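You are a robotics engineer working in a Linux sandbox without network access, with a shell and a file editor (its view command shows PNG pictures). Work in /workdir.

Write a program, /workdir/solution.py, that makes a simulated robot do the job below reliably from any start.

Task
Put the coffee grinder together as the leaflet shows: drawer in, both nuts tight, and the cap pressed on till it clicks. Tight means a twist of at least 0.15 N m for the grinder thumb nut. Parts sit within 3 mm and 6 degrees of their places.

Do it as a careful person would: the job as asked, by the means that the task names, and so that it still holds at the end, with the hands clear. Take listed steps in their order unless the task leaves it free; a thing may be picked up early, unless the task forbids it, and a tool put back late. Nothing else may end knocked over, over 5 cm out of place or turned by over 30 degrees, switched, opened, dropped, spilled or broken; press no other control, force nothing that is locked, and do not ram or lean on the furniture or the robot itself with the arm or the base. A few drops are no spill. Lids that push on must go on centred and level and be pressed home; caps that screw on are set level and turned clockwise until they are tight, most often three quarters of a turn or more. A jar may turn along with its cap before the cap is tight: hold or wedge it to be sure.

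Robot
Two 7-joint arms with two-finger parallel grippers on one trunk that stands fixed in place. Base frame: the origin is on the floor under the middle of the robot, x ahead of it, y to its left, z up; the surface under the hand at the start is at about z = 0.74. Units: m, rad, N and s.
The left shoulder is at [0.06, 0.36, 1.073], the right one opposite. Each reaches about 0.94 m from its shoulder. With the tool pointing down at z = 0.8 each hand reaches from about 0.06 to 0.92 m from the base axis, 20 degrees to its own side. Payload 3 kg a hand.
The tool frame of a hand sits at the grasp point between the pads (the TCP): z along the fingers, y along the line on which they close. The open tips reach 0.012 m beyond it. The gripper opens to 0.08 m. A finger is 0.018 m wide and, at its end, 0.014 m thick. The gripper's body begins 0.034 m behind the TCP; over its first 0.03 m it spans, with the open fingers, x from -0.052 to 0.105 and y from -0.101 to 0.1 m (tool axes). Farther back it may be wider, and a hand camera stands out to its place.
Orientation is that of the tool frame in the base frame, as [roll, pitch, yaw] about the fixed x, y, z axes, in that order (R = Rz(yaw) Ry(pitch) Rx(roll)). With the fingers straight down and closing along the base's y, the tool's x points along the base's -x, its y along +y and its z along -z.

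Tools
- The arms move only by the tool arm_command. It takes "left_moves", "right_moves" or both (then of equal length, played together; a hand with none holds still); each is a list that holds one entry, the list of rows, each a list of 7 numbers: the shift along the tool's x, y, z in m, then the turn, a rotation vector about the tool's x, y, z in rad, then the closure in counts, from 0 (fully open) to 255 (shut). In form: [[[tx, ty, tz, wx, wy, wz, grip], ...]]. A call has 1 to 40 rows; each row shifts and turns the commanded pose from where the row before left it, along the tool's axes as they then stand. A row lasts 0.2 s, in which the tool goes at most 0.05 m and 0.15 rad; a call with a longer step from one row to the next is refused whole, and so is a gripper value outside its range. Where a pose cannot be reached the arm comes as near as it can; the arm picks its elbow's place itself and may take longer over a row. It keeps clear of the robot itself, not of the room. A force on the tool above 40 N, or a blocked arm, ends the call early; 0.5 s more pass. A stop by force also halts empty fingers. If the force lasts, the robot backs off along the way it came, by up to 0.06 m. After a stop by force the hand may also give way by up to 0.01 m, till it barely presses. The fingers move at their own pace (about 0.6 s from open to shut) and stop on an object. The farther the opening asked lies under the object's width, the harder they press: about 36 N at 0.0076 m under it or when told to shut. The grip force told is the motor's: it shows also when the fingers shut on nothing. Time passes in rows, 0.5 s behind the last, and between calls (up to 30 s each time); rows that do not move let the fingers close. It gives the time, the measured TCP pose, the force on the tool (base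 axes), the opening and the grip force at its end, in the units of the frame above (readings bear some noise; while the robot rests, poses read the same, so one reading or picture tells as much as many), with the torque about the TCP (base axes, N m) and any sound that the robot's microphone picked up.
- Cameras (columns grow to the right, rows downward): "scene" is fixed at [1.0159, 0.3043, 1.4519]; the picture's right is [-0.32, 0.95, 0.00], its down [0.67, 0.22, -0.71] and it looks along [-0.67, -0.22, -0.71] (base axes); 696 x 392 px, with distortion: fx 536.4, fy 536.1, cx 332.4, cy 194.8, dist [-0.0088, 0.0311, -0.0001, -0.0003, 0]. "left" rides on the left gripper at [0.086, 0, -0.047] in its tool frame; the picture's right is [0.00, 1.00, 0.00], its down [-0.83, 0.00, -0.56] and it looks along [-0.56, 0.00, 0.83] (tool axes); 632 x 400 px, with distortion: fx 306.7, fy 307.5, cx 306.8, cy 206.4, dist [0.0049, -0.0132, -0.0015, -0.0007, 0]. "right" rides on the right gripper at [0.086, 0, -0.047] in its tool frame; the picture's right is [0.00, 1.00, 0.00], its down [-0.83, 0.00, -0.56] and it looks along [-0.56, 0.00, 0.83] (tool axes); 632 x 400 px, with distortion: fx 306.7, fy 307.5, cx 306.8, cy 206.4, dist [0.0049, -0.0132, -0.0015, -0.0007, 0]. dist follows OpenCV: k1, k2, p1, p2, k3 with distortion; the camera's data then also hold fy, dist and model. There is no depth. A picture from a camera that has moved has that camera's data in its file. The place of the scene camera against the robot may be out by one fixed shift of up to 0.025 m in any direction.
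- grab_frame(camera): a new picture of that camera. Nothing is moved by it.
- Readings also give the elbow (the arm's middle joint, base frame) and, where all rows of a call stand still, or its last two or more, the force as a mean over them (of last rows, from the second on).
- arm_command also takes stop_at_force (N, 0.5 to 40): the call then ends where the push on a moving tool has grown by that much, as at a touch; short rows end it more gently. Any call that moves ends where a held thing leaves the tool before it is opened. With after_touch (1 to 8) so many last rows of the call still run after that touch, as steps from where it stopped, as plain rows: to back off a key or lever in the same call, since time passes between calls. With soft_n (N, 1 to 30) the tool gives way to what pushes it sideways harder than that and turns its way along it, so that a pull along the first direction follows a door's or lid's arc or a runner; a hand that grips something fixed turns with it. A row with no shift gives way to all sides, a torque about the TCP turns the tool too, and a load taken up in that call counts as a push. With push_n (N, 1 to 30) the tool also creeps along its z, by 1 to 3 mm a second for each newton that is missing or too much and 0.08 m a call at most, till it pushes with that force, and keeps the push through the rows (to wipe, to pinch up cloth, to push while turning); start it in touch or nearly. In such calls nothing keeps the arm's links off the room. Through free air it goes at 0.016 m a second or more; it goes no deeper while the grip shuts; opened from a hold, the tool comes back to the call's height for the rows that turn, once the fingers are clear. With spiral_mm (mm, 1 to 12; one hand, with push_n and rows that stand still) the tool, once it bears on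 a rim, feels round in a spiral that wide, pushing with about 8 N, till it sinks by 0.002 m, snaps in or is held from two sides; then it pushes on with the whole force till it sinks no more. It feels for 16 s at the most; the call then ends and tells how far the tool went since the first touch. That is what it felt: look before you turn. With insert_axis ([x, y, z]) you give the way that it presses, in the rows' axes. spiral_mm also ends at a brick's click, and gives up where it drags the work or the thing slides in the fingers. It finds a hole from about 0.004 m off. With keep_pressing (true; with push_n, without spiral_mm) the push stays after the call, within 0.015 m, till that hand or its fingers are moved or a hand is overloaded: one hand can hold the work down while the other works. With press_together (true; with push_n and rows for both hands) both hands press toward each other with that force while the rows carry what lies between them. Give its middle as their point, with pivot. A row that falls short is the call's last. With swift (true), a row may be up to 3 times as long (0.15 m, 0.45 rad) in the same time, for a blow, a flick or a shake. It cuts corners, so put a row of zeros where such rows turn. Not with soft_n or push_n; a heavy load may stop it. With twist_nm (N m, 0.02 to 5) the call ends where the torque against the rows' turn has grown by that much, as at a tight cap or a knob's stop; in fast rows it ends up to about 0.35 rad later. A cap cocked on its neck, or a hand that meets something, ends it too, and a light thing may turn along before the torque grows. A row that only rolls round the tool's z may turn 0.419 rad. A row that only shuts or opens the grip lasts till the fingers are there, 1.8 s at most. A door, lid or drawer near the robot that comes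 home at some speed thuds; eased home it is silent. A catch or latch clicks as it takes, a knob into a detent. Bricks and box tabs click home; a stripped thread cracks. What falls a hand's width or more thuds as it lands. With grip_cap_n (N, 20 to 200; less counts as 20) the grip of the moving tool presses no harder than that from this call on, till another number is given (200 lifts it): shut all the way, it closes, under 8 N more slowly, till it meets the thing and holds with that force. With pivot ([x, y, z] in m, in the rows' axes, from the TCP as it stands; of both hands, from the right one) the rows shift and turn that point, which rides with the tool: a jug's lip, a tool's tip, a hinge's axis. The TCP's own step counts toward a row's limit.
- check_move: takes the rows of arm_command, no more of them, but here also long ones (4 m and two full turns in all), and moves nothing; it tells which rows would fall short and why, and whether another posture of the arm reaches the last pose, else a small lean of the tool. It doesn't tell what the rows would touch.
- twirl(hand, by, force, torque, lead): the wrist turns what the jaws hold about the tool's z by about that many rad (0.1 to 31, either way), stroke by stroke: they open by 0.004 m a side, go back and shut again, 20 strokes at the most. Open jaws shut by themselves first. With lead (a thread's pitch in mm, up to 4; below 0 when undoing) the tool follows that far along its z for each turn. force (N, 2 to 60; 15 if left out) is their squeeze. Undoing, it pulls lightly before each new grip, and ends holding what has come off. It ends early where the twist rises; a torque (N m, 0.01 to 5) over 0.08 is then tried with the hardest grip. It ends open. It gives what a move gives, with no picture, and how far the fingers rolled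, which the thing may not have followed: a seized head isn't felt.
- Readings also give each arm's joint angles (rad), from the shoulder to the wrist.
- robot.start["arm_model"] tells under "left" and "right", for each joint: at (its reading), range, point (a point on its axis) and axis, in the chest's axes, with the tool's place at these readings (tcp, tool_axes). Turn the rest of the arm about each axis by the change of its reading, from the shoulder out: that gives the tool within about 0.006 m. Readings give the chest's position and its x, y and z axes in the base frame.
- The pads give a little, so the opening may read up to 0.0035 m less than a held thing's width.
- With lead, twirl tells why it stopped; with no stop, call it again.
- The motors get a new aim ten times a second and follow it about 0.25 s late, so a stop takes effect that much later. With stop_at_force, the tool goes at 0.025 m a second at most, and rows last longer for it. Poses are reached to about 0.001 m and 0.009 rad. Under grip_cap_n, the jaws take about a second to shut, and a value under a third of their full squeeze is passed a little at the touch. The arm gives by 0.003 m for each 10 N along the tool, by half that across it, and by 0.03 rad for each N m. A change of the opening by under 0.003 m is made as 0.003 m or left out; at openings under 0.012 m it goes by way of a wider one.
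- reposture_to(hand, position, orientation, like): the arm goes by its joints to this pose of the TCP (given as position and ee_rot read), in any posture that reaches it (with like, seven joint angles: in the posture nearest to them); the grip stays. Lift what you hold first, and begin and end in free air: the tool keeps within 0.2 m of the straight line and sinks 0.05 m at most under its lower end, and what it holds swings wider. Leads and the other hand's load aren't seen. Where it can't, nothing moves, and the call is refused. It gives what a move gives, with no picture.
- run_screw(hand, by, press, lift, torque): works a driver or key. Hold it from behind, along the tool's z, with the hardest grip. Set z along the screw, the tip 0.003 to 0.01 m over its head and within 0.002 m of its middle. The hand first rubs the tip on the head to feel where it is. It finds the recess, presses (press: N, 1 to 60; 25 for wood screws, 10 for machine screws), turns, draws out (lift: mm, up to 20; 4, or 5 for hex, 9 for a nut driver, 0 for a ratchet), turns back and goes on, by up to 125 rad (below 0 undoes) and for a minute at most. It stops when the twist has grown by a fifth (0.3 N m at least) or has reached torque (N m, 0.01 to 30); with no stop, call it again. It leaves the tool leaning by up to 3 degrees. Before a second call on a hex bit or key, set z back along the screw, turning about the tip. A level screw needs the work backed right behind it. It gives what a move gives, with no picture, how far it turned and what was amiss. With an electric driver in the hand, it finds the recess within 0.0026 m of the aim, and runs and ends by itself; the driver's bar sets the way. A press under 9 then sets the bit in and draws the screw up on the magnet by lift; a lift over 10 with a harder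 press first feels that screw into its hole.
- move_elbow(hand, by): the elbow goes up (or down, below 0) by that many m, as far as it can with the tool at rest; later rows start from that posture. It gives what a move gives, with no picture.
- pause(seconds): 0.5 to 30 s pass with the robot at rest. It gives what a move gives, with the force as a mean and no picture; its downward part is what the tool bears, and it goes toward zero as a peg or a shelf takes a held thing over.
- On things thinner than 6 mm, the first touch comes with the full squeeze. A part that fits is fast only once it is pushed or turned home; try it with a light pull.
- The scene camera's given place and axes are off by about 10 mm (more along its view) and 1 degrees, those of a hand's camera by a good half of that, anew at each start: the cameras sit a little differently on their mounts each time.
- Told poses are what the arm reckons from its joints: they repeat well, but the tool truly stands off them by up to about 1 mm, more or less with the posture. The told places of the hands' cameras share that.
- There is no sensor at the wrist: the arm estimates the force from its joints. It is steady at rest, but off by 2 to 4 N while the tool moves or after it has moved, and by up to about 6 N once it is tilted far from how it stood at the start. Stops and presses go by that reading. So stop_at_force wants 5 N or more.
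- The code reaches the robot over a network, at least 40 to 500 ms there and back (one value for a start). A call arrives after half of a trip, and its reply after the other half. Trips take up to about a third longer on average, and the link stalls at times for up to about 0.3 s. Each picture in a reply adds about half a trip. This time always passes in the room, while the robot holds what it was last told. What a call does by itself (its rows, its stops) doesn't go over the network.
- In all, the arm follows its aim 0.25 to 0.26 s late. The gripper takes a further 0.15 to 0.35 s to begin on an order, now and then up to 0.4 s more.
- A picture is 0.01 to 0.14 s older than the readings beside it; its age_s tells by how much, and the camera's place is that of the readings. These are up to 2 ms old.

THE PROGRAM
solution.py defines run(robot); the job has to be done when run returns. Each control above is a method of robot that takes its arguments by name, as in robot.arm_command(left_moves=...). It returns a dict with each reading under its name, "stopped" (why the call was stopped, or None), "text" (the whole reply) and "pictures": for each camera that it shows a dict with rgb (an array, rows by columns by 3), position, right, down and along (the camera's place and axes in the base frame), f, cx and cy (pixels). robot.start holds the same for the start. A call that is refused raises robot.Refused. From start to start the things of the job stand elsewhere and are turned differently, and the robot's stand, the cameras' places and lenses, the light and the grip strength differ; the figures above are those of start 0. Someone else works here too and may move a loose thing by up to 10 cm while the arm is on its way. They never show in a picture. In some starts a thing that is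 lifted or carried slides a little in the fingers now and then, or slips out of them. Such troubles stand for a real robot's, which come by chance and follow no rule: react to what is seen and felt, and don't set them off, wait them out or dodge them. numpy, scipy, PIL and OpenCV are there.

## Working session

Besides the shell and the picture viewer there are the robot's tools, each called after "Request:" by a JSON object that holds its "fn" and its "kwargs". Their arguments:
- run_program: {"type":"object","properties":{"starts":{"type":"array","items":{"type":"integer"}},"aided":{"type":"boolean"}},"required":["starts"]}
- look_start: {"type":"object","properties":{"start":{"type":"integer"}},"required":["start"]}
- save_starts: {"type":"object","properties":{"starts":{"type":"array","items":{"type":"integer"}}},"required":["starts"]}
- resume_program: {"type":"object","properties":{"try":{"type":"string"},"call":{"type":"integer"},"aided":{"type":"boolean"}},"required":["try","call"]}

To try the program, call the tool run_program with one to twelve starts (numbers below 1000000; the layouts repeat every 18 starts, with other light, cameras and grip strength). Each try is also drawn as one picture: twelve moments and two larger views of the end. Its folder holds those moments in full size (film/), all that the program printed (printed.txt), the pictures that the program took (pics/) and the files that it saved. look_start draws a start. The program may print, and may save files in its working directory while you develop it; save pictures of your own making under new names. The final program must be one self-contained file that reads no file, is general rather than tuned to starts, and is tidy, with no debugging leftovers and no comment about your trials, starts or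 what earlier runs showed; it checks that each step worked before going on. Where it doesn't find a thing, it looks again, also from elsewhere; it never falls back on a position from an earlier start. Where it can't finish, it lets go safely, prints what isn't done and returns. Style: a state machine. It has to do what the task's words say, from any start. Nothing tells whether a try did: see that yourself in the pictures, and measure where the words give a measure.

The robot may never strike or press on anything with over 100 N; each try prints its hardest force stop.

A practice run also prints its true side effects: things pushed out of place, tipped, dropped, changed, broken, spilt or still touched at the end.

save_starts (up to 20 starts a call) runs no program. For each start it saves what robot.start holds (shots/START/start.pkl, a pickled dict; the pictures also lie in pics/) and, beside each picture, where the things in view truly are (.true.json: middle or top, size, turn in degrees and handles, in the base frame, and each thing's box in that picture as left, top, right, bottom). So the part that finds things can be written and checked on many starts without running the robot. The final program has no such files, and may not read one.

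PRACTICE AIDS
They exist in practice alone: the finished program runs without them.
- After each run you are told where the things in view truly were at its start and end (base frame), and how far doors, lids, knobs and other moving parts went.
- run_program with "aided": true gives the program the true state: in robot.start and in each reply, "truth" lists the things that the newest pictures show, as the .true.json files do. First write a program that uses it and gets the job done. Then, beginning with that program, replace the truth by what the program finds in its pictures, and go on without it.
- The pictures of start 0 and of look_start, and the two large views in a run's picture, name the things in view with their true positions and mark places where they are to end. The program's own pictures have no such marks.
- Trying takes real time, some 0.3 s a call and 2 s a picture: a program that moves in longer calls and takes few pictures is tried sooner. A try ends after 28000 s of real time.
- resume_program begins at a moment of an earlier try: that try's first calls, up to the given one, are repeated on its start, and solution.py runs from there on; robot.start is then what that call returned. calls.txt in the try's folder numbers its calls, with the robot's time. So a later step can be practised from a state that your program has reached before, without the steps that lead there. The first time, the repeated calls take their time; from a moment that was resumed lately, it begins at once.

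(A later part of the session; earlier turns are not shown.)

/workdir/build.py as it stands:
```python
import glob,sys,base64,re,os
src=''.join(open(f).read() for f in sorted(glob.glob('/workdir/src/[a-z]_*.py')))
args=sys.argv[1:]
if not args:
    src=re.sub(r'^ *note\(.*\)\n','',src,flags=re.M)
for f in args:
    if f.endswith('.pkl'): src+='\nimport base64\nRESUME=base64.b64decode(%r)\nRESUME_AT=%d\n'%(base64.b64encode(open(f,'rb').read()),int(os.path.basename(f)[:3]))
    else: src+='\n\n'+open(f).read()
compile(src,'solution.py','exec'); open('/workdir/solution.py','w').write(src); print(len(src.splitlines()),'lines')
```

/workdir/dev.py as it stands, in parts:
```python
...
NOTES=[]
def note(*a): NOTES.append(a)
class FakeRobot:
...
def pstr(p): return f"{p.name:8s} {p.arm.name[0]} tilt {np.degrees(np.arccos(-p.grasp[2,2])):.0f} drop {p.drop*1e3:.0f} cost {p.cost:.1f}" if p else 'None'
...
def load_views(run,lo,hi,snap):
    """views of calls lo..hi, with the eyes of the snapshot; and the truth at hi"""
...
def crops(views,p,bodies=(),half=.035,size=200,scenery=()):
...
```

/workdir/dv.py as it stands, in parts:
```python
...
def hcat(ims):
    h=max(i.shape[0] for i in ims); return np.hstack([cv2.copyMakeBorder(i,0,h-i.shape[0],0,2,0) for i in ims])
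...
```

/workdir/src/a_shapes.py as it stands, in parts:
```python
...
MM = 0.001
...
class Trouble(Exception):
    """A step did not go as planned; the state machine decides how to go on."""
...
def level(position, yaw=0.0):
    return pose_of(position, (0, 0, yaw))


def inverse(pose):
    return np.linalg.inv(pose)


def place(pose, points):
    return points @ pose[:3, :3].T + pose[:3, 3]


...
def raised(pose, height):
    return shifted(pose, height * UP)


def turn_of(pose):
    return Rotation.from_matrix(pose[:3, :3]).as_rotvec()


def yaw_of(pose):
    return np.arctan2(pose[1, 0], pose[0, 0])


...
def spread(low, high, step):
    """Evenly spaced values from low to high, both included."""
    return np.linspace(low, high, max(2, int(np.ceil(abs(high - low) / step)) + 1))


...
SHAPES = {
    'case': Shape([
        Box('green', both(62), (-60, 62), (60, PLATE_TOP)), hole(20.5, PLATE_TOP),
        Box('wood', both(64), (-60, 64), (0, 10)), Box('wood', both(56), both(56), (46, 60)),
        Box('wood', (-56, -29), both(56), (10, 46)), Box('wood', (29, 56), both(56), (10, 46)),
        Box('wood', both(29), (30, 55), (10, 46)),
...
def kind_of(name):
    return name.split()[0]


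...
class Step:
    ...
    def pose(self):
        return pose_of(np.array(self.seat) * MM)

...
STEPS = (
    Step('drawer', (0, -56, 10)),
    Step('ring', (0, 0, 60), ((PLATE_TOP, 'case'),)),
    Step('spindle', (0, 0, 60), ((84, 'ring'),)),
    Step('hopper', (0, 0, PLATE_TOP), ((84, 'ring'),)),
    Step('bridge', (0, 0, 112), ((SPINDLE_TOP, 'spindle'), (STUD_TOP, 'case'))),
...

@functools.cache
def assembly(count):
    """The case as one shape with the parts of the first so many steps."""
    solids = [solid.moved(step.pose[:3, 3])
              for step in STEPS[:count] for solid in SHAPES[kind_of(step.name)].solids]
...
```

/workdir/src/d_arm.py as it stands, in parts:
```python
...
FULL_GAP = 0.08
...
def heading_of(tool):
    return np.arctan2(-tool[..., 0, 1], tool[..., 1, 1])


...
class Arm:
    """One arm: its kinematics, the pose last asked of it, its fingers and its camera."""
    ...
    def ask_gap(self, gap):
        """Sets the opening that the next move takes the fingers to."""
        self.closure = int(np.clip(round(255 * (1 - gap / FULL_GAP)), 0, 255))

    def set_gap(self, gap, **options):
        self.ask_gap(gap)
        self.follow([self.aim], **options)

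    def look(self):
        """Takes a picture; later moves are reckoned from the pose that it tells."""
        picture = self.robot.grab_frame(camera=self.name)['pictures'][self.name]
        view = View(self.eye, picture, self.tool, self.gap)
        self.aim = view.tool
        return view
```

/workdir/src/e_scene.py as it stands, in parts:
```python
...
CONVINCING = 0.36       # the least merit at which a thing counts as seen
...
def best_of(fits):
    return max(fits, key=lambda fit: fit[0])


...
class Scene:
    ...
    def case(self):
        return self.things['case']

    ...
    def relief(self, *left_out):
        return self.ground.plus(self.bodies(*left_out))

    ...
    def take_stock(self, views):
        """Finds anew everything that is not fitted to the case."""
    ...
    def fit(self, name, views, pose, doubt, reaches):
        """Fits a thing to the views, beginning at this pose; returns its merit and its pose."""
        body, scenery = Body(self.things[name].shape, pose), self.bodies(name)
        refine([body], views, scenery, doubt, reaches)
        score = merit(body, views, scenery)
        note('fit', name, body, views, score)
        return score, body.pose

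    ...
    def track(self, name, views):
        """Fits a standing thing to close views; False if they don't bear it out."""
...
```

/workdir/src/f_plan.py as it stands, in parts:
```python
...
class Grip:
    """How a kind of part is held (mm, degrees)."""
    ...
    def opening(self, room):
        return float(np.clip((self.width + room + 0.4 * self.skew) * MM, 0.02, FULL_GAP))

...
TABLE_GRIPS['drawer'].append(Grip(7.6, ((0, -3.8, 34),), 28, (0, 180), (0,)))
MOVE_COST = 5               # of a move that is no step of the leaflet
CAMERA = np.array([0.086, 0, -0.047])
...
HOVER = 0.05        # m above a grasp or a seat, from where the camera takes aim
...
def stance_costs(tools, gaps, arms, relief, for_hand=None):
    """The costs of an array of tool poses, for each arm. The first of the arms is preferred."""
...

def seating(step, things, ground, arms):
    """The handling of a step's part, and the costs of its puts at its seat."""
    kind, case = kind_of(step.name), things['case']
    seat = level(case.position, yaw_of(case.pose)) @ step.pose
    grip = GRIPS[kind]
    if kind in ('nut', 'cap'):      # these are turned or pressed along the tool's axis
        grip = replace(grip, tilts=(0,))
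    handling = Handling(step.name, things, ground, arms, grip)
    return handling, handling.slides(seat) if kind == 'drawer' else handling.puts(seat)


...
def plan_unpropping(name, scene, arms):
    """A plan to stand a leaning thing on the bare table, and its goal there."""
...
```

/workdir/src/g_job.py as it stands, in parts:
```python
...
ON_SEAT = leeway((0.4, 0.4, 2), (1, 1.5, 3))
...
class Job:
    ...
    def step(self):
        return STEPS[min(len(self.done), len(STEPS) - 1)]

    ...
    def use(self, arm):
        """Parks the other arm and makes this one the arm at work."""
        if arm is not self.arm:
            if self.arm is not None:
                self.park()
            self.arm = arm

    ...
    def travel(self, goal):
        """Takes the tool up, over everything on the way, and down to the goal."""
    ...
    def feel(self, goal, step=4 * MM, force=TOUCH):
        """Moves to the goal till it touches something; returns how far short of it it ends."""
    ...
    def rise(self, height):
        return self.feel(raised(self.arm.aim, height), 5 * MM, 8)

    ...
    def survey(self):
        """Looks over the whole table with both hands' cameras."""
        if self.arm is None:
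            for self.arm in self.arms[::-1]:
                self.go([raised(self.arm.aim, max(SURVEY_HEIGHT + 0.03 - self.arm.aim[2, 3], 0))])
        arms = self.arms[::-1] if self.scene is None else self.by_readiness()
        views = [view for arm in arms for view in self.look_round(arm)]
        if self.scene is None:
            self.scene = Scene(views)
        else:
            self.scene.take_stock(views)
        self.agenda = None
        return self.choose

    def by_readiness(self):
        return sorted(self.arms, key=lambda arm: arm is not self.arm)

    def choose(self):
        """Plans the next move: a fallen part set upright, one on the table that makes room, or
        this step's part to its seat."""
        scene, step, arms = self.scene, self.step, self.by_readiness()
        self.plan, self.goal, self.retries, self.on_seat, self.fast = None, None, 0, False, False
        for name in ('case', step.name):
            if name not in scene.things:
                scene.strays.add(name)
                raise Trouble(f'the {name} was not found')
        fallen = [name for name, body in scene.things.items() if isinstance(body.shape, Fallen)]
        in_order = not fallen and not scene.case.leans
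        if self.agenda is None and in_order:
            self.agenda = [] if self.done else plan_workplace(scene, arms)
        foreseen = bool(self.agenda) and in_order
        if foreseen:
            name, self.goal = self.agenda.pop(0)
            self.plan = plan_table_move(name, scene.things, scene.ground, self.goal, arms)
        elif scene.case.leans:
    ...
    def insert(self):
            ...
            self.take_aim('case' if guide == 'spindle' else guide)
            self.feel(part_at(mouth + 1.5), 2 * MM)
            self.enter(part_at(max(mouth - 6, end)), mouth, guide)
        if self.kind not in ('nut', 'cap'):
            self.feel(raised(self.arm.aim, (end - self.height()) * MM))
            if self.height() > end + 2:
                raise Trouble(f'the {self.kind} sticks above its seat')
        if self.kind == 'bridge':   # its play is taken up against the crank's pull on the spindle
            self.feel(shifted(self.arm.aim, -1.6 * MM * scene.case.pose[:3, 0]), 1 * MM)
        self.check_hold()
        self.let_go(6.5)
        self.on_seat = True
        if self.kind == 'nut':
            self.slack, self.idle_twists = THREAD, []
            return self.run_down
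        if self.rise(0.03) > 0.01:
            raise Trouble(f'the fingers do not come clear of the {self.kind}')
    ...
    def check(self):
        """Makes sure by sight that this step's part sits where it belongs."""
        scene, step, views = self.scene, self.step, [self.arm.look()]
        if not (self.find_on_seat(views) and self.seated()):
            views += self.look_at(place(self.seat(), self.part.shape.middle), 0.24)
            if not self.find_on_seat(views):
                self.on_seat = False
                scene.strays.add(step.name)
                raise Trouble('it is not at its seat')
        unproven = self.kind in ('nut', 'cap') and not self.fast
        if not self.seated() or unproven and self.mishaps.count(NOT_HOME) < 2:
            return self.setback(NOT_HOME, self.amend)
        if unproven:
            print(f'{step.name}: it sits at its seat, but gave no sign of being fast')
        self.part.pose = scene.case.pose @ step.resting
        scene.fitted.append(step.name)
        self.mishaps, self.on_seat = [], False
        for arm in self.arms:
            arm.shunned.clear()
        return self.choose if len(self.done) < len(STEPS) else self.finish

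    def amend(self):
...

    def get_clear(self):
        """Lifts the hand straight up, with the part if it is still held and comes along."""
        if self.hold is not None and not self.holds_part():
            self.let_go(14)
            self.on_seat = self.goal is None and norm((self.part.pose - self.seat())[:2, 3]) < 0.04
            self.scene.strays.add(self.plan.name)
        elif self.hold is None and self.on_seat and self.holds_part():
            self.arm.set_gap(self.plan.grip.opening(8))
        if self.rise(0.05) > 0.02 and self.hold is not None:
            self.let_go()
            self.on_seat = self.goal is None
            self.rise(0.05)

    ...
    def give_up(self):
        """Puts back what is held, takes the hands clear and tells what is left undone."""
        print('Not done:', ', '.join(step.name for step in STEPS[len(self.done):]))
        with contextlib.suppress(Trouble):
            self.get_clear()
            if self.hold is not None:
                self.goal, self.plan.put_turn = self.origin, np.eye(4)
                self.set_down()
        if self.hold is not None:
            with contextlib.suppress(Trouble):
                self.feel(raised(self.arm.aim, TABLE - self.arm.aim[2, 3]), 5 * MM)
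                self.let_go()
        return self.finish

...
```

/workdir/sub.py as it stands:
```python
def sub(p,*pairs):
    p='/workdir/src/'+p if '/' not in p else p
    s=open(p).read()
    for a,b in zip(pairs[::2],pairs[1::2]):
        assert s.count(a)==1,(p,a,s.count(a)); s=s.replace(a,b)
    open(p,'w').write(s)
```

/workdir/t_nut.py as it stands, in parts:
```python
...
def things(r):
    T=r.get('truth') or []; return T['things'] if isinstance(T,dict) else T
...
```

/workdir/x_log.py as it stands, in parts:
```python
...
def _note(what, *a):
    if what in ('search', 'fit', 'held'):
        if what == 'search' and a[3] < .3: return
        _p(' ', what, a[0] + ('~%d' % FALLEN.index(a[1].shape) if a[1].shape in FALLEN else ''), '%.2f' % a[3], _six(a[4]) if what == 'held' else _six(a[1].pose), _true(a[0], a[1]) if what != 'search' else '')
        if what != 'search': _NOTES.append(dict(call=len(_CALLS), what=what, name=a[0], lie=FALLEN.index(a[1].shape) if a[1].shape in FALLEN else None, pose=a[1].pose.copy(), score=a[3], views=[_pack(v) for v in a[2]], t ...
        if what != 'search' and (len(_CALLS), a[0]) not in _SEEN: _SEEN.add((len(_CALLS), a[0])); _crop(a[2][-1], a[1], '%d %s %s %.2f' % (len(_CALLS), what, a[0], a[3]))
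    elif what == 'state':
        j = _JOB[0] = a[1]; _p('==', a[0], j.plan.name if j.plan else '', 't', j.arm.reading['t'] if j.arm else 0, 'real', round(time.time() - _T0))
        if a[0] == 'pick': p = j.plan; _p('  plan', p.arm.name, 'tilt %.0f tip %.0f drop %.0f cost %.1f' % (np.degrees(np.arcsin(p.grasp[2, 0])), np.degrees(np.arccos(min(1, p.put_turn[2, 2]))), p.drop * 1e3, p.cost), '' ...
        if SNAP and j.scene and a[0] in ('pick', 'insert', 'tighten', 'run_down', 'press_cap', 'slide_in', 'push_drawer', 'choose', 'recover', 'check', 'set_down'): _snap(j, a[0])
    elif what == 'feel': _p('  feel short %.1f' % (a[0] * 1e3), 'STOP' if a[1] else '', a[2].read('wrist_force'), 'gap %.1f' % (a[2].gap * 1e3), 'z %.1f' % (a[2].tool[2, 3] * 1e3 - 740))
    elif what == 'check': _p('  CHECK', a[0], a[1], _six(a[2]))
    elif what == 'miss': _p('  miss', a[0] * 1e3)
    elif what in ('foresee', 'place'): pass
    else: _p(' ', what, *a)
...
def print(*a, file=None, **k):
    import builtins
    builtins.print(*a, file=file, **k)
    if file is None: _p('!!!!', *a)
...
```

```bash
cd /workdir; cat t_work.py; cat dev.py; cat t_fall.py | head -40; cat lg; cat fin.py
```

```text
from dev import *
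for s in sys.argv[1:]:
    sc=pickle.load(open(f'v/scene{s}.pkl','rb'))
    for n,b in sc.things.items(): b.shape=SHAPES[kind_of(n)]
    sc.strays=set(); R=FakeRobot(int(s)); arms=[Arm(R,'left'),Arm(R,'right')]; NOTES.clear(); t=time.time()
    moves=plan_workplace(sc,arms); print(s,'%.1f'%min(x[3] for x in NOTES if x[0]=='place'),[n for n,g in moves],round(time.time()-t),flush=True)
    pickle.dump(moves,open(f'v/work{s}.pkl','wb'))
import glob,pickle,time,json,sys
SRC=''.join(open(f).read() for f in sorted(glob.glob('/workdir/src/[a-z]_*.py')))
exec(compile(SRC,'SRC','exec'))
np.set_printoptions(precision=2,suppress=True,linewidth=170)
from lay import truth
from dv import hcat,vcat
def tool_of(r,h): return pose_of(r[h+'_position'],Rotation.from_euler('xyz',r[h+'_ee_rot']).as_rotvec())
def load_survey(path):
    eyes={'left':Eye(),'right':Eye()}
    return eyes,[View(eyes[l['hand']],l['pic'],tool_of(l['r'],l['hand']),l['r'][l['hand']+'_finger_gap']) for l in pickle.load(open(path,'rb'))]
NAMES={'grinder case':('case',[0,-.002]),'grounds drawer':('drawer',[0,-.027]),'grinding ring':('ring',[0,0]),'grinder spindle':('spindle',[0,0]),'brass hopper':('hopper',[0,0]),'green bridge':('bridge',[0,0]),'black spacer':('spacer',[0,0]),'grinder crank':('crank',[-.0375,0]),'grinder thumb nut':('nut',[0,0]),'red dome cap':('cap',[0,0]),'spindle block':('block',[0,0]),'bridge rest':('rest',[0,0])}
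def true_bodies(s):
    o=[]
    for t in truth(s):
        if t['name'] in NAMES:
            k,off=NAMES[t['name']]; o.append((k,Body(SHAPES[k],level([*t['centre'][:2],t['foot_top_z'][0]],np.radians(t['yaw']))@pose_of([*off,0]))))
    return o
def overlay(v,bodies,scenery=(),sc=3,pad=12,maxs=400):
    uv=[]
    for b in bodies:
        P,T=b.shape.edges(place(inverse(b.pose),v.pose[:3,3])); P=place(b.pose,P); uv.append(v.project(P[v.sees(P,list({*bodies,*scenery}))]))
    uv=np.vstack(uv)
    if not len(uv): return np.zeros((10,10,3),np.uint8)
    lo=np.clip(uv.min(0)-pad,0,None).astype(int); hi=np.minimum(uv.max(0)+pad,v.size).astype(int); sc=min(sc,maxs/max(hi-lo))
    im=cv2.resize(v.rgb[lo[1]:hi[1],lo[0]:hi[0],::-1],None,fx=sc,fy=sc,interpolation=cv2.INTER_CUBIC); im=(255*(im/255.)**0.7).astype(np.uint8)
    for u in (uv-lo+.5)*sc-.5: cv2.circle(im,tuple(np.round(u*16).astype(int)),12,(255,0,255),-1,cv2.LINE_AA,4)
    return im
NOTES=[]
def note(*a): NOTES.append(a)
class FakeRobot:
    def __init__(s,n): s.start=pickle.load(open(f'/workdir/shots/{n}/start.pkl','rb'))
def pstr(p): return f"{p.name:8s} {p.arm.name[0]} tilt {np.degrees(np.arccos(-p.grasp[2,2])):.0f} drop {p.drop*1e3:.0f} cost {p.cost:.1f}" if p else 'None'
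def show_scene(sc,poses=()):
    h=sc.relief().heights; h=cv2.dilate(h,disc(.0015)); im=np.dstack([np.clip((h-TABLE)*1500,0,195)+60*(h>TABLE+.001)]*3).astype(np.uint8); im[...,0]|=(sc.table*90).astype(np.uint8)
    for p,col in poses:
        for pts in ([[-.064,-.06,0],[.064,-.06,0],[.064,.064,0],[-.064,.064,0]],[[-.033,-.06,0],[.033,-.06,0],[.033,-.175,0],[-.033,-.175,0]]):
            i,j=Relief.cells(place(p,np.array(pts))); cv2.polylines(im,[np.c_[j,i].astype(np.int32)],True,col,2)
    return cv2.resize(im[::-1,::-1][:620,80:660],None,fx=.65,fy=.65,interpolation=cv2.INTER_AREA)

def unpack(d):
    v=View.__new__(View); vars(v).update({k:x for k,x in d.items() if k not in('png','correction','white','gap')}); v.eye=Eye(d['correction'],d['white']); v.rgb=cv2.imdecode(d['png'],-1)
    v.image=cv2.GaussianBlur(v.rgb.astype(np.float32),(0,0),0.6); v.features=None; v.foreground=[Body(Shape(finger_boxes(d['gap'],1.5),0),v.tool)]; return v
def load_notes(run):
    N=pickle.load(open(f'/workdir/runs/{run}/notes.pkl','rb')); cache={}
    for n in N:
        n['views']=[cache.get(id(d)) or cache.setdefault(id(d),unpack(d)) for d in n['views']]; n['body']=Body(SHAPES[kind_of(n['name'])] if n.get('lie') is None else FALLEN[n['lie']],n['pose']); n['others']=[Body(SHAPES[kind_of(k)],p) for k,p in n['things'].items() if k!=n['name']]
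    return N

def load_snap(path):
    d=pickle.load(open(path,'rb')); sc=Scene.__new__(Scene); sc.things={n:Body(SHAPES[kind_of(n)],p) for n,p in d['things'].items()}; sc.fitted=d['fitted']; sc.strays=d.get('strays',set())
    for n,i in d.get('lies',{}).items(): sc.things[n].shape=FALLEN[i]
    sc.leaflet=Body(Shape([Box(None,both(210),(-1,0),(0,306))],2*np.pi),d['leaflet']); sc.table=cv2.imdecode(d['table'],-1); sc.ground=Relief((TABLE+cv2.imdecode(d['ground'],-1)/1e4).astype(np.float32))
    R=FakeRobot(0); R.start['arm_model']=d['model']; return sc,[Arm(R,'left'),Arm(R,'right')],d

def load_views(run,lo,hi,snap):
    """views of calls lo..hi, with the eyes of the snapshot; and the truth at hi"""
    import os
    C=pickle.load(open(f'/workdir/runs/{run}/calls.pkl','rb')); sc,arms,d=load_snap(f'/workdir/runs/{run}/snaps/{snap}.pkl'); eyes={h:Eye(**x['eye']) for h,x in zip(('left','right'),d['arms'])}
    files=sorted(f for f in glob.glob(f'/workdir/runs/{run}/pics/*.png') if not os.path.basename(f).startswith('000')); views=[]; k=0; r=None; T={}
    for i,c in enumerate(C):
        if c is None: continue
        if c[0]=='grab_frame':
            h=c[1]['camera']
            if lo<=i+1<=hi:
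                assert h in files[k]; pic=json.load(open(files[k][:-3]+'json')); pic['rgb']=cv2.imread(files[k])[...,::-1]; views.append(View(eyes[h],pic,tool_of(r,h),r[h+'_finger_gap']))
                t=c[2].get('truth') or []
                for x in (t['things'] if isinstance(t,dict) else t): T[x['name'],round(x['centre'][0],2),round(x['centre'][1],2)]=x
            k+=1
        elif 'left_position' in c[2]: r=c[2]
    return sc,arms,views,list(T.values())
def crop(v,p,half=.035,size=200):
    c=v.project(p[None])[0]; h=half/v.pixel_size(p); s=size/(2*h); M=np.array([[s,0,size/2-s*c[0]],[0,s,size/2-s*c[1]]])
    return (255*(cv2.warpAffine(v.rgb[...,::-1],M,(size,size),flags=cv2.INTER_CUBIC)/255.)**.7).astype(np.uint8),M
def crops(views,p,bodies=(),half=.035,size=200,scenery=()):
    o=[]
    for v in views:
        if not v.sees(p[None],scenery)[0]: continue
        im,M=crop(v,p,half,size)
        for b in bodies:
            P,_=b.shape.edges(place(inverse(b.pose),v.pose[:3,3])); P=place(b.pose,P)
            for u in v.project(P[v.sees(P,[b])])@M[:,:2].T+M[:,2]: cv2.circle(im,tuple(np.round(u*16).astype(int)),10,(255,0,255),-1,cv2.LINE_AA,4)
        o.append((v.pixel_size(p),im))
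    return [im for _,im in sorted(o,key=lambda x:x[0])]
from dev import *
for s in sys.argv[1:]:
    R=FakeRobot(int(s)); arms=[Arm(R,'left'),Arm(R,'right')]; rng=np.random.default_rng(int(s)); o=[]
    for i in (0,1,2,4,5,6,7,9,int(rng.choice([0,4,6,9]))+100):
        f=FALLEN[i%100]; sc=pickle.load(open(f'v/scene{s}.pkl','rb'))
        for n,b in sc.things.items(): b.shape=SHAPES[kind_of(n)]
        for n,g in pickle.load(open(f'v/work{s}.pkl','rb')): sc.things[n].pose=g
        name='nut 1' if f.kind=='nut' else f.kind; step=[x for x in STEPS if x.name==name][0]
        for x in STEPS[:STEPS.index(step)]: sc.things[x.name].pose=sc.case.pose@x.pose; sc.fitted.append(x.name)
        room=room_on_table(sc,sc.bodies(name)); o0=sc.things[name].middle*[1,1,0]+TABLE*UP
        while True:
            p=o0+(sc.case.position-o0)*(rng.uniform(0,.8) if rng.random()<.35 else 0)+np.r_[rng.normal(0,.03+.02*(f.radius>.04),2),0]; p[2]=TABLE; b=Body(f,level(p,rng.uniform(-3.14,3.14)))
            if room[Relief.cells(b.cloud)].min()>.002: break
        sc.things[name]=b; t=time.time(); seq=[]
        for k in range(4):
            plan,goal=plan_righting(name,sc,arms)
            if plan is None: seq.append('NONE[%d]'%(case_gaps(place(inverse(sc.case.pose),b.middle),False)*1e3)); pickle.dump((sc,name),open(f'v/none_{s}_{i}.pkl','wb')); break
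            if plan.name==name and plan.put_turn[2,2]<.9: break
            seq.append('>' if plan.name==name else plan.name); sc.things[plan.name].pose=goal
        o.append('%s:'%f.kind[:3]+','.join(seq))
    print(s,*o,flush=True)
#!/bin/bash
# compact log: one line per (call, name) for fits
python3 - "$@" <<'P'
import sys,re
L=open(f'/workdir/runs/{sys.argv[1]}/log.txt').read().splitlines(); lo=int(sys.argv[2]) if len(sys.argv)>2 else 0; hi=int(sys.argv[3]) if len(sys.argv)>3 else 10**6; out=[];last=None
for l in L:
    m=re.match(r'(\d+) ',l); c=int(m.group(1)) if m else lo
    l=re.sub(r'hardest press of base, trunk or arm so far: \d+ N|stops so far: \d+','',l)
    if not lo<=c<=hi or ' search ' in l or l.rstrip().endswith('text:'): continue
    l=re.sub(r' +',' ',l).replace('[ ','[').replace(' ]',']').replace('-0. ','0 ').replace('0. ','0 ').replace('true-mine ','')
    m=re.match(r'(\d+) fit (\D+\d?) (\d\.\d\d)',l)
    if m and last and last[0]==m.group(1,2):
        if float(m.group(3))>last[1]: out[-1]=l; last=(last[0],float(m.group(3)))
        continue
    last=(m.group(1,2),float(m.group(3))) if m else None; out.append(l)
print('\n'.join(x[:190] for x in out))
P
import pickle,sys,numpy as np
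np.set_printoptions(precision=1,suppress=True)
for r in sys.argv[1:]:
    C=[c for c in pickle.load(open(f'runs/{r}/calls.pkl','rb')) if c and c[2].get('truth')]
    T=C[-1][2]['truth']; T=T['things'] if isinstance(T,dict) else T
    c=[t for t in T if t['name']=='grinder case'][0]; y=np.radians(c['yaw']); R=np.array([[np.cos(y),np.sin(y),0],[-np.sin(y),np.cos(y),0],[0,0,1]])
    print(r)
    for t in T:
        p=R@(np.array(t['centre'])-c['centre'])*1e3+[0,2,65.5]
        if abs(p[0])<60 and abs(p[1])<60: print('  ',t['name'],p,'tilt',t.get('tilt'),'dyaw',(t['yaw']-c['yaw']+180)%360-180, {k:v for k,v in t.items() if k not in('name','centre','tilt','yaw','box','boxes')} if '51' in r else '')
```

```bash
cd /workdir; (OMP_NUM_THREADS=1 timeout 560 python3 - 0 1 2 3 4 5 6 7 8 < t_work.py > v/w1.txt 2>&1 &) ; OMP_NUM_THREADS=1 timeout 560 python3 - 9 10 11 12 13 14 15 16 17 < t_work.py; sleep 20; cat v/w1.txt
```

```text
9 32.0 ['drawer', 'case'] 83
10 27.6 ['nut 1', 'case'] 24
11 26.9 ['cap', 'case'] 22
12 22.3 ['case'] 3
13 14.5 [] 2
14 22.1 ['case'] 9
15 24.0 ['case'] 29
16 19.6 [] 2
17 25.0 ['case'] 10
0 21.2 ['case'] 4
1 31.8 ['cap', 'case'] 57
2 26.8 [] 31
3 35.6 ['drawer', 'cap', 'case'] 62
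4 23.1 [] 11
5 23.1 ['case'] 5
```

```bash
cd /workdir; ls runs/026_start68/snaps; ./lg 026_start68 140 185 | grep -v "feel\|miss\|shift" | head -50; cat t_b.py
```

```text
029_choose.pkl
029_pick.pkl
037_slide_in.pkl
041_recover.pkl
046_slide_in.pkl
050_recover.pkl
055_slide_in.pkl
063_recover.pkl
068_set_down.pkl
100_choose.pkl
100_pick.pkl
109_slide_in.pkl
111_recover.pkl
116_set_down.pkl
117_recover.pkl
144_choose.pkl
144_pick.pkl
152_set_down.pkl
153_recover.pkl
181_choose.pkl
181_recover.pkl
210_choose.pkl
210_recover.pkl
236_choose.pkl
236_recover.pkl
266_choose.pkl
266_recover.pkl
292_choose.pkl
292_recover.pkl
319_choose.pkl
319_recover.pkl
346_choose.pkl
144 == choose drawer t 390.3 real 3168
144 == pick case t 390.3 real 3186
144 plan left tilt -0 tip 0 drop 0 cost 0.1 [686. 128. 740 0 0 136.9]
146 fit case 0.77 [498.6 -59.8 740.3 0 0 -178.2] | [0.4 -0.2 -0.8] tilt 0 dyaw 0.2
149 fit case 0.80 [498.5 -59.7 740.4 0 0.1 -178.1] | [0.4 -0.3 -0.9] tilt 0 dyaw 0.1
152 == set_down case t 404.6 real 3217
153 text: stopped in row 22 (left hand): the held thing left the tool; the commanded pose is now the measured one
153 !!!! drawer: the move was stopped: stopped in row 22 (left hand): the held thing left the tool; the commanded pose is now the measured one
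153 == recover case t 410.3 real 3232
155 == survey case t 416.2 real 3242
171 elbow -0.04 [-0.5 -0.5 -0.2 2.3 -0.1 1.4 -0.] [-0.4 -0.3 -2.7] 457.0
174 elbow 0.053 [0 -0.5 0.3 2.5 0.3 1.4 0.2] [-0.2 0 -0.] 463.7
179 elbow -0.064 [0.3 0.5 0.6 1.6 -0.4 1.4 -0.6] [-0.4 0.5 0.3] 475.8
181 == choose case t 479.4 real 3393
181 !!!! drawer: the case was not found
181 == recover t 479.4 real 3393
182 == survey t 513.6 real 3430
183 elbow -0.055 [0.1 0.4 0.5 1.5 -0.4 1.2 -1.9] [-0.7 0 1.] 515.7
from dev import *
import re
for run in sys.argv[1:]:
    N=load_notes(run); L=open(f'runs/{run}/log.txt').read().splitlines(); o=[]
    checks={}
    for l in L:
        m=re.match(r'(\d+) +CHECK (\D+\d?) (True|False)',l)
        if m: checks[m.group(2)]=int(m.group(1))
    plan=[l for i,l in enumerate(L) if 'plan' in l and 'pick bridge' in L[i-1]][-1].split()
    for step in ('bridge','nut 1','nut 2','spacer','crank','cap'):
        n=[n for n in N if n['call']==checks.get(step) and n['name']=='case']
        if not n: continue
        n=n[-1]; case=n['body']; V=n['views']; things={k:Body(SHAPES[kind_of(k)],p) for k,p in n['things'].items()}; things['case']=case
        def fit(name,doubt):
            st=[s for s in STEPS if s.name==name][0]; best=[]
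            for yaw in ((-.1,0,.1) if name=='crank' else (0,)):
                b=things[name]; b.pose=case.pose@level((0,0,0),yaw)@st.resting; refine([b],V,list(things.values()),doubt,(2.5,1.5,1,.7)); best.append((merit(b,V,list(things.values())),b.pose))
            s,p=best_of(best); things[name].pose=p; return s,inverse(case.pose)@p
        s,p=fit('bridge',leeway((2,2,.3),(.1,.1,2))); t='%s b%.1f'%(step[:2]+step[-1],p[0,3]*1e3)
        if step in('crank','cap'):
            s,p=fit('crank',leeway((1,1,.5),(2,2,5))); t+=' cr(%.2f) x%.1f tilt %.1f yaw %.1f'%(s,p[0,3]*1e3,np.degrees(np.arccos(p[2,2])),np.degrees(yaw_of(p)))
        if step=='cap': s,p=fit('cap',leeway((2,2,1),(.5,.5,2))); t+=' cap %.1f,%.1f'%tuple(p[:2,3]*1e3)
        o.append(t)
    print(run[4:],'drop',plan[8],' | '.join(o))
```

```bash
cd /workdir; cat v/w1.txt | tail -3; cat > t_pu.py <<'E'
from dev import *
sc,arms,views,T=load_views('026_start68',155,181,'153_recover')
print(len(views)); sc.strays={'case','drawer'}; 
for t in T:
    if t['name'] in('grinder case','grounds drawer'): print(t['name'],t['centre'],t.get('tilt'),t['yaw'])
t=time.time(); sc.take_stock(views); print('time',time.time()-t)
for n in NOTES:
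    if n[0]=='search' and n[1]=='case': print('%.2f'%n[4],n[2].middle*1e3,np.degrees(turn_of(n[2].pose)))
for n,b in sc.things.items(): print(n,b.middle*1e3,'tilt %.0f'%np.degrees(np.arccos(b.pose[2,2])),'yaw %.0f'%np.degrees(yaw_of(b.pose)), isinstance(b.shape,Fallen))
if 'case' in sc.things:
    cv2.imwrite('v/pu.png',hcat(crops(views,sc.case.middle,[sc.case],.11,300)[:5]))
    t=time.time(); p,g=plan_unpropping('case',sc,arms); print(pstr(p),g is not None and g[:3,3],time.time()-t)
E
OMP_NUM_THREADS=1 timeout 560 python3 t_pu.py
```

```text
3 35.6 ['drawer', 'cap', 'case'] 62
4 23.1 [] 11
5 23.1 ['case'] 5
11
grinder case [0.624, 0.077, 0.819] 9 153.0
grounds drawer [0.444, 0.11, 0.758] 0 145.0
time 75.83399701118469
0.00 [498.95 -62.62 805.85] [   0.     -0.   -178.78]
0.22 [624.67  80.36 804.54] [ -0.     0.   155.87]
0.20 [626.36  84.22 804.78] [ -0.    -0.   -24.07]
0.19 [635.41  74.83 804.89] [  0.    -0.   155.72]
0.16 [636.58  78.07 805.15] [ -0.     0.   -24.73]
0.25 [623.26  78.52 819.75] [  2.09  -2.87 154.46]
0.26 [623.86  77.97 819.17] [  5.95   0.86 151.98]
0.54 [623.84  76.89 820.19] [ -2.18  11.59 152.57]
0.63 [624.04  76.79 819.62] [ -4.64  11.93 152.28]
0.63 [624.04  76.79 819.61] [ -4.67  11.92 152.29]
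0.32 [624.87  77.84 819.87] [ -7.21   1.94 154.78]
case [624.04  76.79 819.61] tilt 9 yaw 153 False
hopper [722.88 -53.83 758.  ] tilt 0 yaw -10 False
bridge [327.44 -61.36 755.99] tilt 0 yaw 164 False
block [608.74 -73.28 750.04] tilt 0 yaw 1 False
spindle [608.78 -73.11 798.01] tilt 0 yaw 29 False
crank [264.24  44.64 759.03] tilt 0 yaw -93 False
ring [348.91  26.87 752.  ] tilt 0 yaw 93 False
nut 1 [370.57 127.04 747.02] tilt 0 yaw 1 False
nut 2 [517.    32.81 747.02] tilt 0 yaw 4 False
drawer [444.47 110.82 757.8 ] tilt 0 yaw 145 False
rest [327.44 -61.36 745.97] tilt 0 yaw 164 False
case     l tilt 0 drop 0 cost 0.1 [ 0.48 -0.07  0.74] 0.21503901481628418
```

```bash
cd /workdir; cat v/w1.txt; ps aux | grep python | head; (OMP_NUM_THREADS=1 timeout 560 python3 - 7 8 < t_work.py > v/w2.txt 2>&1 &) ; OMP_NUM_THREADS=1 timeout 560 python3 - 6 < t_work.py; cat v/w2.txt
```

```text
0 21.2 ['case'] 4
1 31.8 ['cap', 'case'] 57
2 26.8 [] 31
3 35.6 ['drawer', 'cap', 'case'] 62
4 23.1 [] 11
5 23.1 ['case'] 5
6 41.3 ['ring', 'nut 2', 'case'] 83
7 26.2 ['case'] 19
agent    21490  0.0  0.0   7696  3208 ?        S    08:19   0:00 timeout 560 python3 - 0 1 2 3 4 5 6 7 8
agent    21554  0.0  0.0   4320  2636 ?        S    08:24   0:00 grep python
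6 41.3 ['ring', 'nut 2', 'case'] 88
7 26.2 ['case'] 24
8 30.5 ['case'] 40
```

View /workdir/v/pu.png

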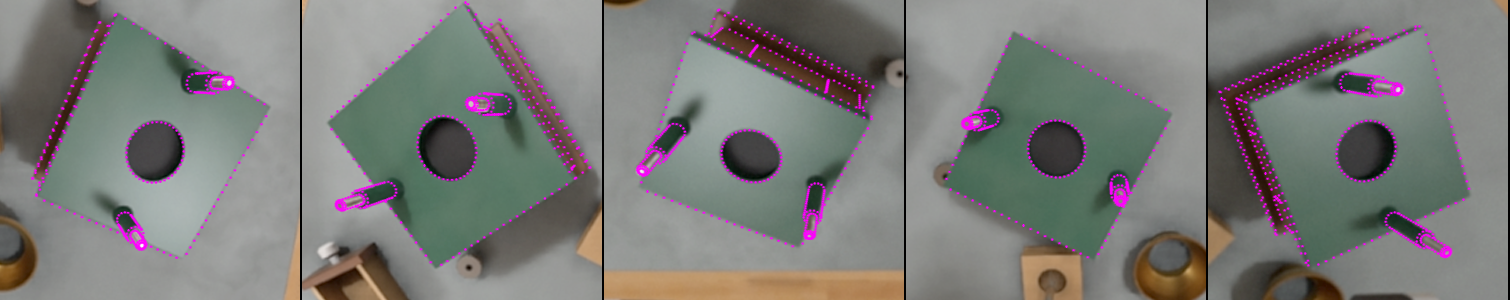

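```bash
cd /workdir; cp -r src src_bak7; cat > /tmp/e1.py <<'E'
from sub import sub
sub('f_plan.py', '''MOVE_COST = 5 ''', '''KNOB = Grip(27.2, ((70, 0, 28),), 10, (0, 180, 20, 200, -20, 160), (0, 20, 36))     # of the crank
MOVE_COST = 5 ''',
'''def seating(step, things, ground, arms):''', '''def plan_knob(pose, scene, arms):
    """How the fingers straddle the knob of a crank at this pose: the cost, the arm and the tool's
    pose in the crank's frame."""
    grasps, slants = map(np.array, zip(*KNOB.grasps(SHAPES['crank'].middle)))
    gaps = KNOB.width * MM, KNOB.opening(30)
    costs = stance_costs(pose @ grasps, gaps, arms, scene.relief('crank'), scene.relief()) + slants
    which, grasp = np.unravel_index(costs.argmin(), costs.shape)
    return costs.min(), arms[which], grasps[grasp]


def seating(step, things, ground, arms):''')
sub('g_job.py', '''-1.6 * MM * scene.case.pose[:3, 0]), 1 * MM)''', '''-3 * MM * scene.case.pose[:3, 0]), 1 * MM)''',
'''        fallen = [name for name, body''', '''        if len(self.done) == len(STEPS):
            return self.point_crank
        fallen = [name for name, body''',
'''        return self.choose if len(self.done) < len(STEPS) else self.finish
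''', '''        return self.choose
''',
'''    def get_clear(self):''', '''    def crank_turn(self):
        """Measures by sight how far the crank is turned from where the leaflet has it."""
        scene, views, fits = self.scene, [self.arm.look()], []
        if not scene.track('case', views):
            raise Trouble('the case is not where it was')
        for turn in np.radians(np.arange(-20, 21, 5)):
            pose = scene.case.pose @ level((0, 0, 0), turn) @ CRANK.resting
            fits.append(scene.fit('crank', views, pose, ON_SEAT, (4, 2.5, 1.5, 0.8)))
        score, pose = best_of(fits)
        if score < CONVINCING:
            raise Trouble('the crank is not seen on the spindle')
        note('check', 'crank turn', score, inverse(scene.case.pose @ CRANK.resting) @ pose)
        return yaw_of(inverse(scene.case.pose) @ pose)

    def point_crank(self):
        """Brings the crank to point as in the leaflet, by closing the fingers on its knob's place."""
        scene = self.scene
        cost, arm, grasp = plan_knob(scene.case.pose @ CRANK.resting, scene, self.by_readiness())
        if not np.isfinite(cost):
            print('The parts are fitted, but the turn of the crank could not be checked.')
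            return self.finish
        self.use(arm)
        arm.ask_gap(FULL_GAP)
        self.travel(raised(scene.case.pose @ CRANK.resting @ grasp, HOVER))
        for _ in range(3):
            turn = abs(self.crank_turn())
            if turn < np.radians(2):
                return self.finish
            arm.set_gap(KNOB.opening(10 + 140 * turn))
            if self.feel(scene.case.pose @ CRANK.resting @ grasp, 5 * MM) > 2 * MM:
                raise Trouble("the fingers met something on the way to the crank's knob")
            for room in spread(10 + 140 * turn, 0.5, 4.5)[1:]:
                arm.set_gap(KNOB.opening(room))
            arm.set_gap(KNOB.opening(10))
            self.rise(HOVER)
        raise Trouble('the crank does not point as in the leaflet')

    def get_clear(self):''',
'''        print('Not done:', ', '.join(step.name for step in STEPS[len(self.done):]))
''', '''        left = [step.name for step in STEPS[len(self.done):]] or ['the turn of the crank']
        print('Not done:', ', '.join(left))
''')
sub('a_shapes.py', '''

@functools.cache
def assembly(count):''', '''CRANK = next(step for step in STEPS if step.name == 'crank')


@functools.cache
def assembly(count):''')
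E
python3 /tmp/e1.py 2>&1 || PYTHONPATH=/workdir python3 /tmp/e1.py; sed -n '/^STEPS/,/^def assembly/p' src/a_shapes.py | tail -8
cat > t_k.py <<'E'
from dev import *
for s in range(18):
    sc=pickle.load(open(f'v/scene{s}.pkl','rb'))
    for n,b in sc.things.items(): b.shape=SHAPES[kind_of(n)]
    for n,g in pickle.load(open(f'v/work{s}.pkl','rb')): sc.things[n].pose=g
    for x in STEPS: sc.things[x.name].pose=sc.case.pose@x.resting
    R=FakeRobot(s); arms=[Arm(R,'left'),Arm(R,'right')]
    c,a,g=plan_knob(sc.case.pose@CRANK.resting,sc,arms); print(s,'%.1f'%c,a.name,np.degrees(heading_of(g)).round(),np.degrees(np.arcsin(g[2,0])).round(),end=' | ')
E
OMP_NUM_THREADS=1 python3 t_k.py
```

```text
    Step('crank', (0, 0, 140), ((SPINDLE_TOP, 'spindle'),), (1.2, 4)),
    Step('cap', (0, 0, 157), ((SPINDLE_TOP + 1.2, 'crank'),), (1.8, 0)),
)
CRANK = next(step for step in STEPS if step.name == 'crank')


@functools.cache
def assembly(count):
0 0.0 left 20.0 -0.0 | 1 0.0 left -0.0 -0.0 | 2 0.0 left 160.0 -0.0 | 3 0.0 left -20.0 -0.0 | 4 0.0 left 160.0 -0.0 | 5 0.0 left 20.0 -0.0 | 6 0.4 left 180.0 20.0 | 7 0.0 left 20.0 -0.0 | 8 0.0 left 20.0 -0.0 | 9 0.2 left 20.0 -0.0 | 10 0.0 left 160.0 -0.0 | 11 0.0 left 160.0 -0.0 | 12 0.0 left -20.0 -0.0 | 13 0.0 left 160.0 -0.0 | 14 0.0 left 160.0 -0.0 | 15 0.0 left -160.0 -0.0 | 16 0.0 left 20.0 -0.0 | 17 0.4 left -160.0 20.0 | 
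```

```bash
cd /workdir; sed -i "s/'check', 'set_down'): _snap/'check', 'set_down', 'point_crank'): _snap/" x_log.py; python3 build.py x_log.py; pgrep -u agent -a python | head
```

```text
2607 lines
```

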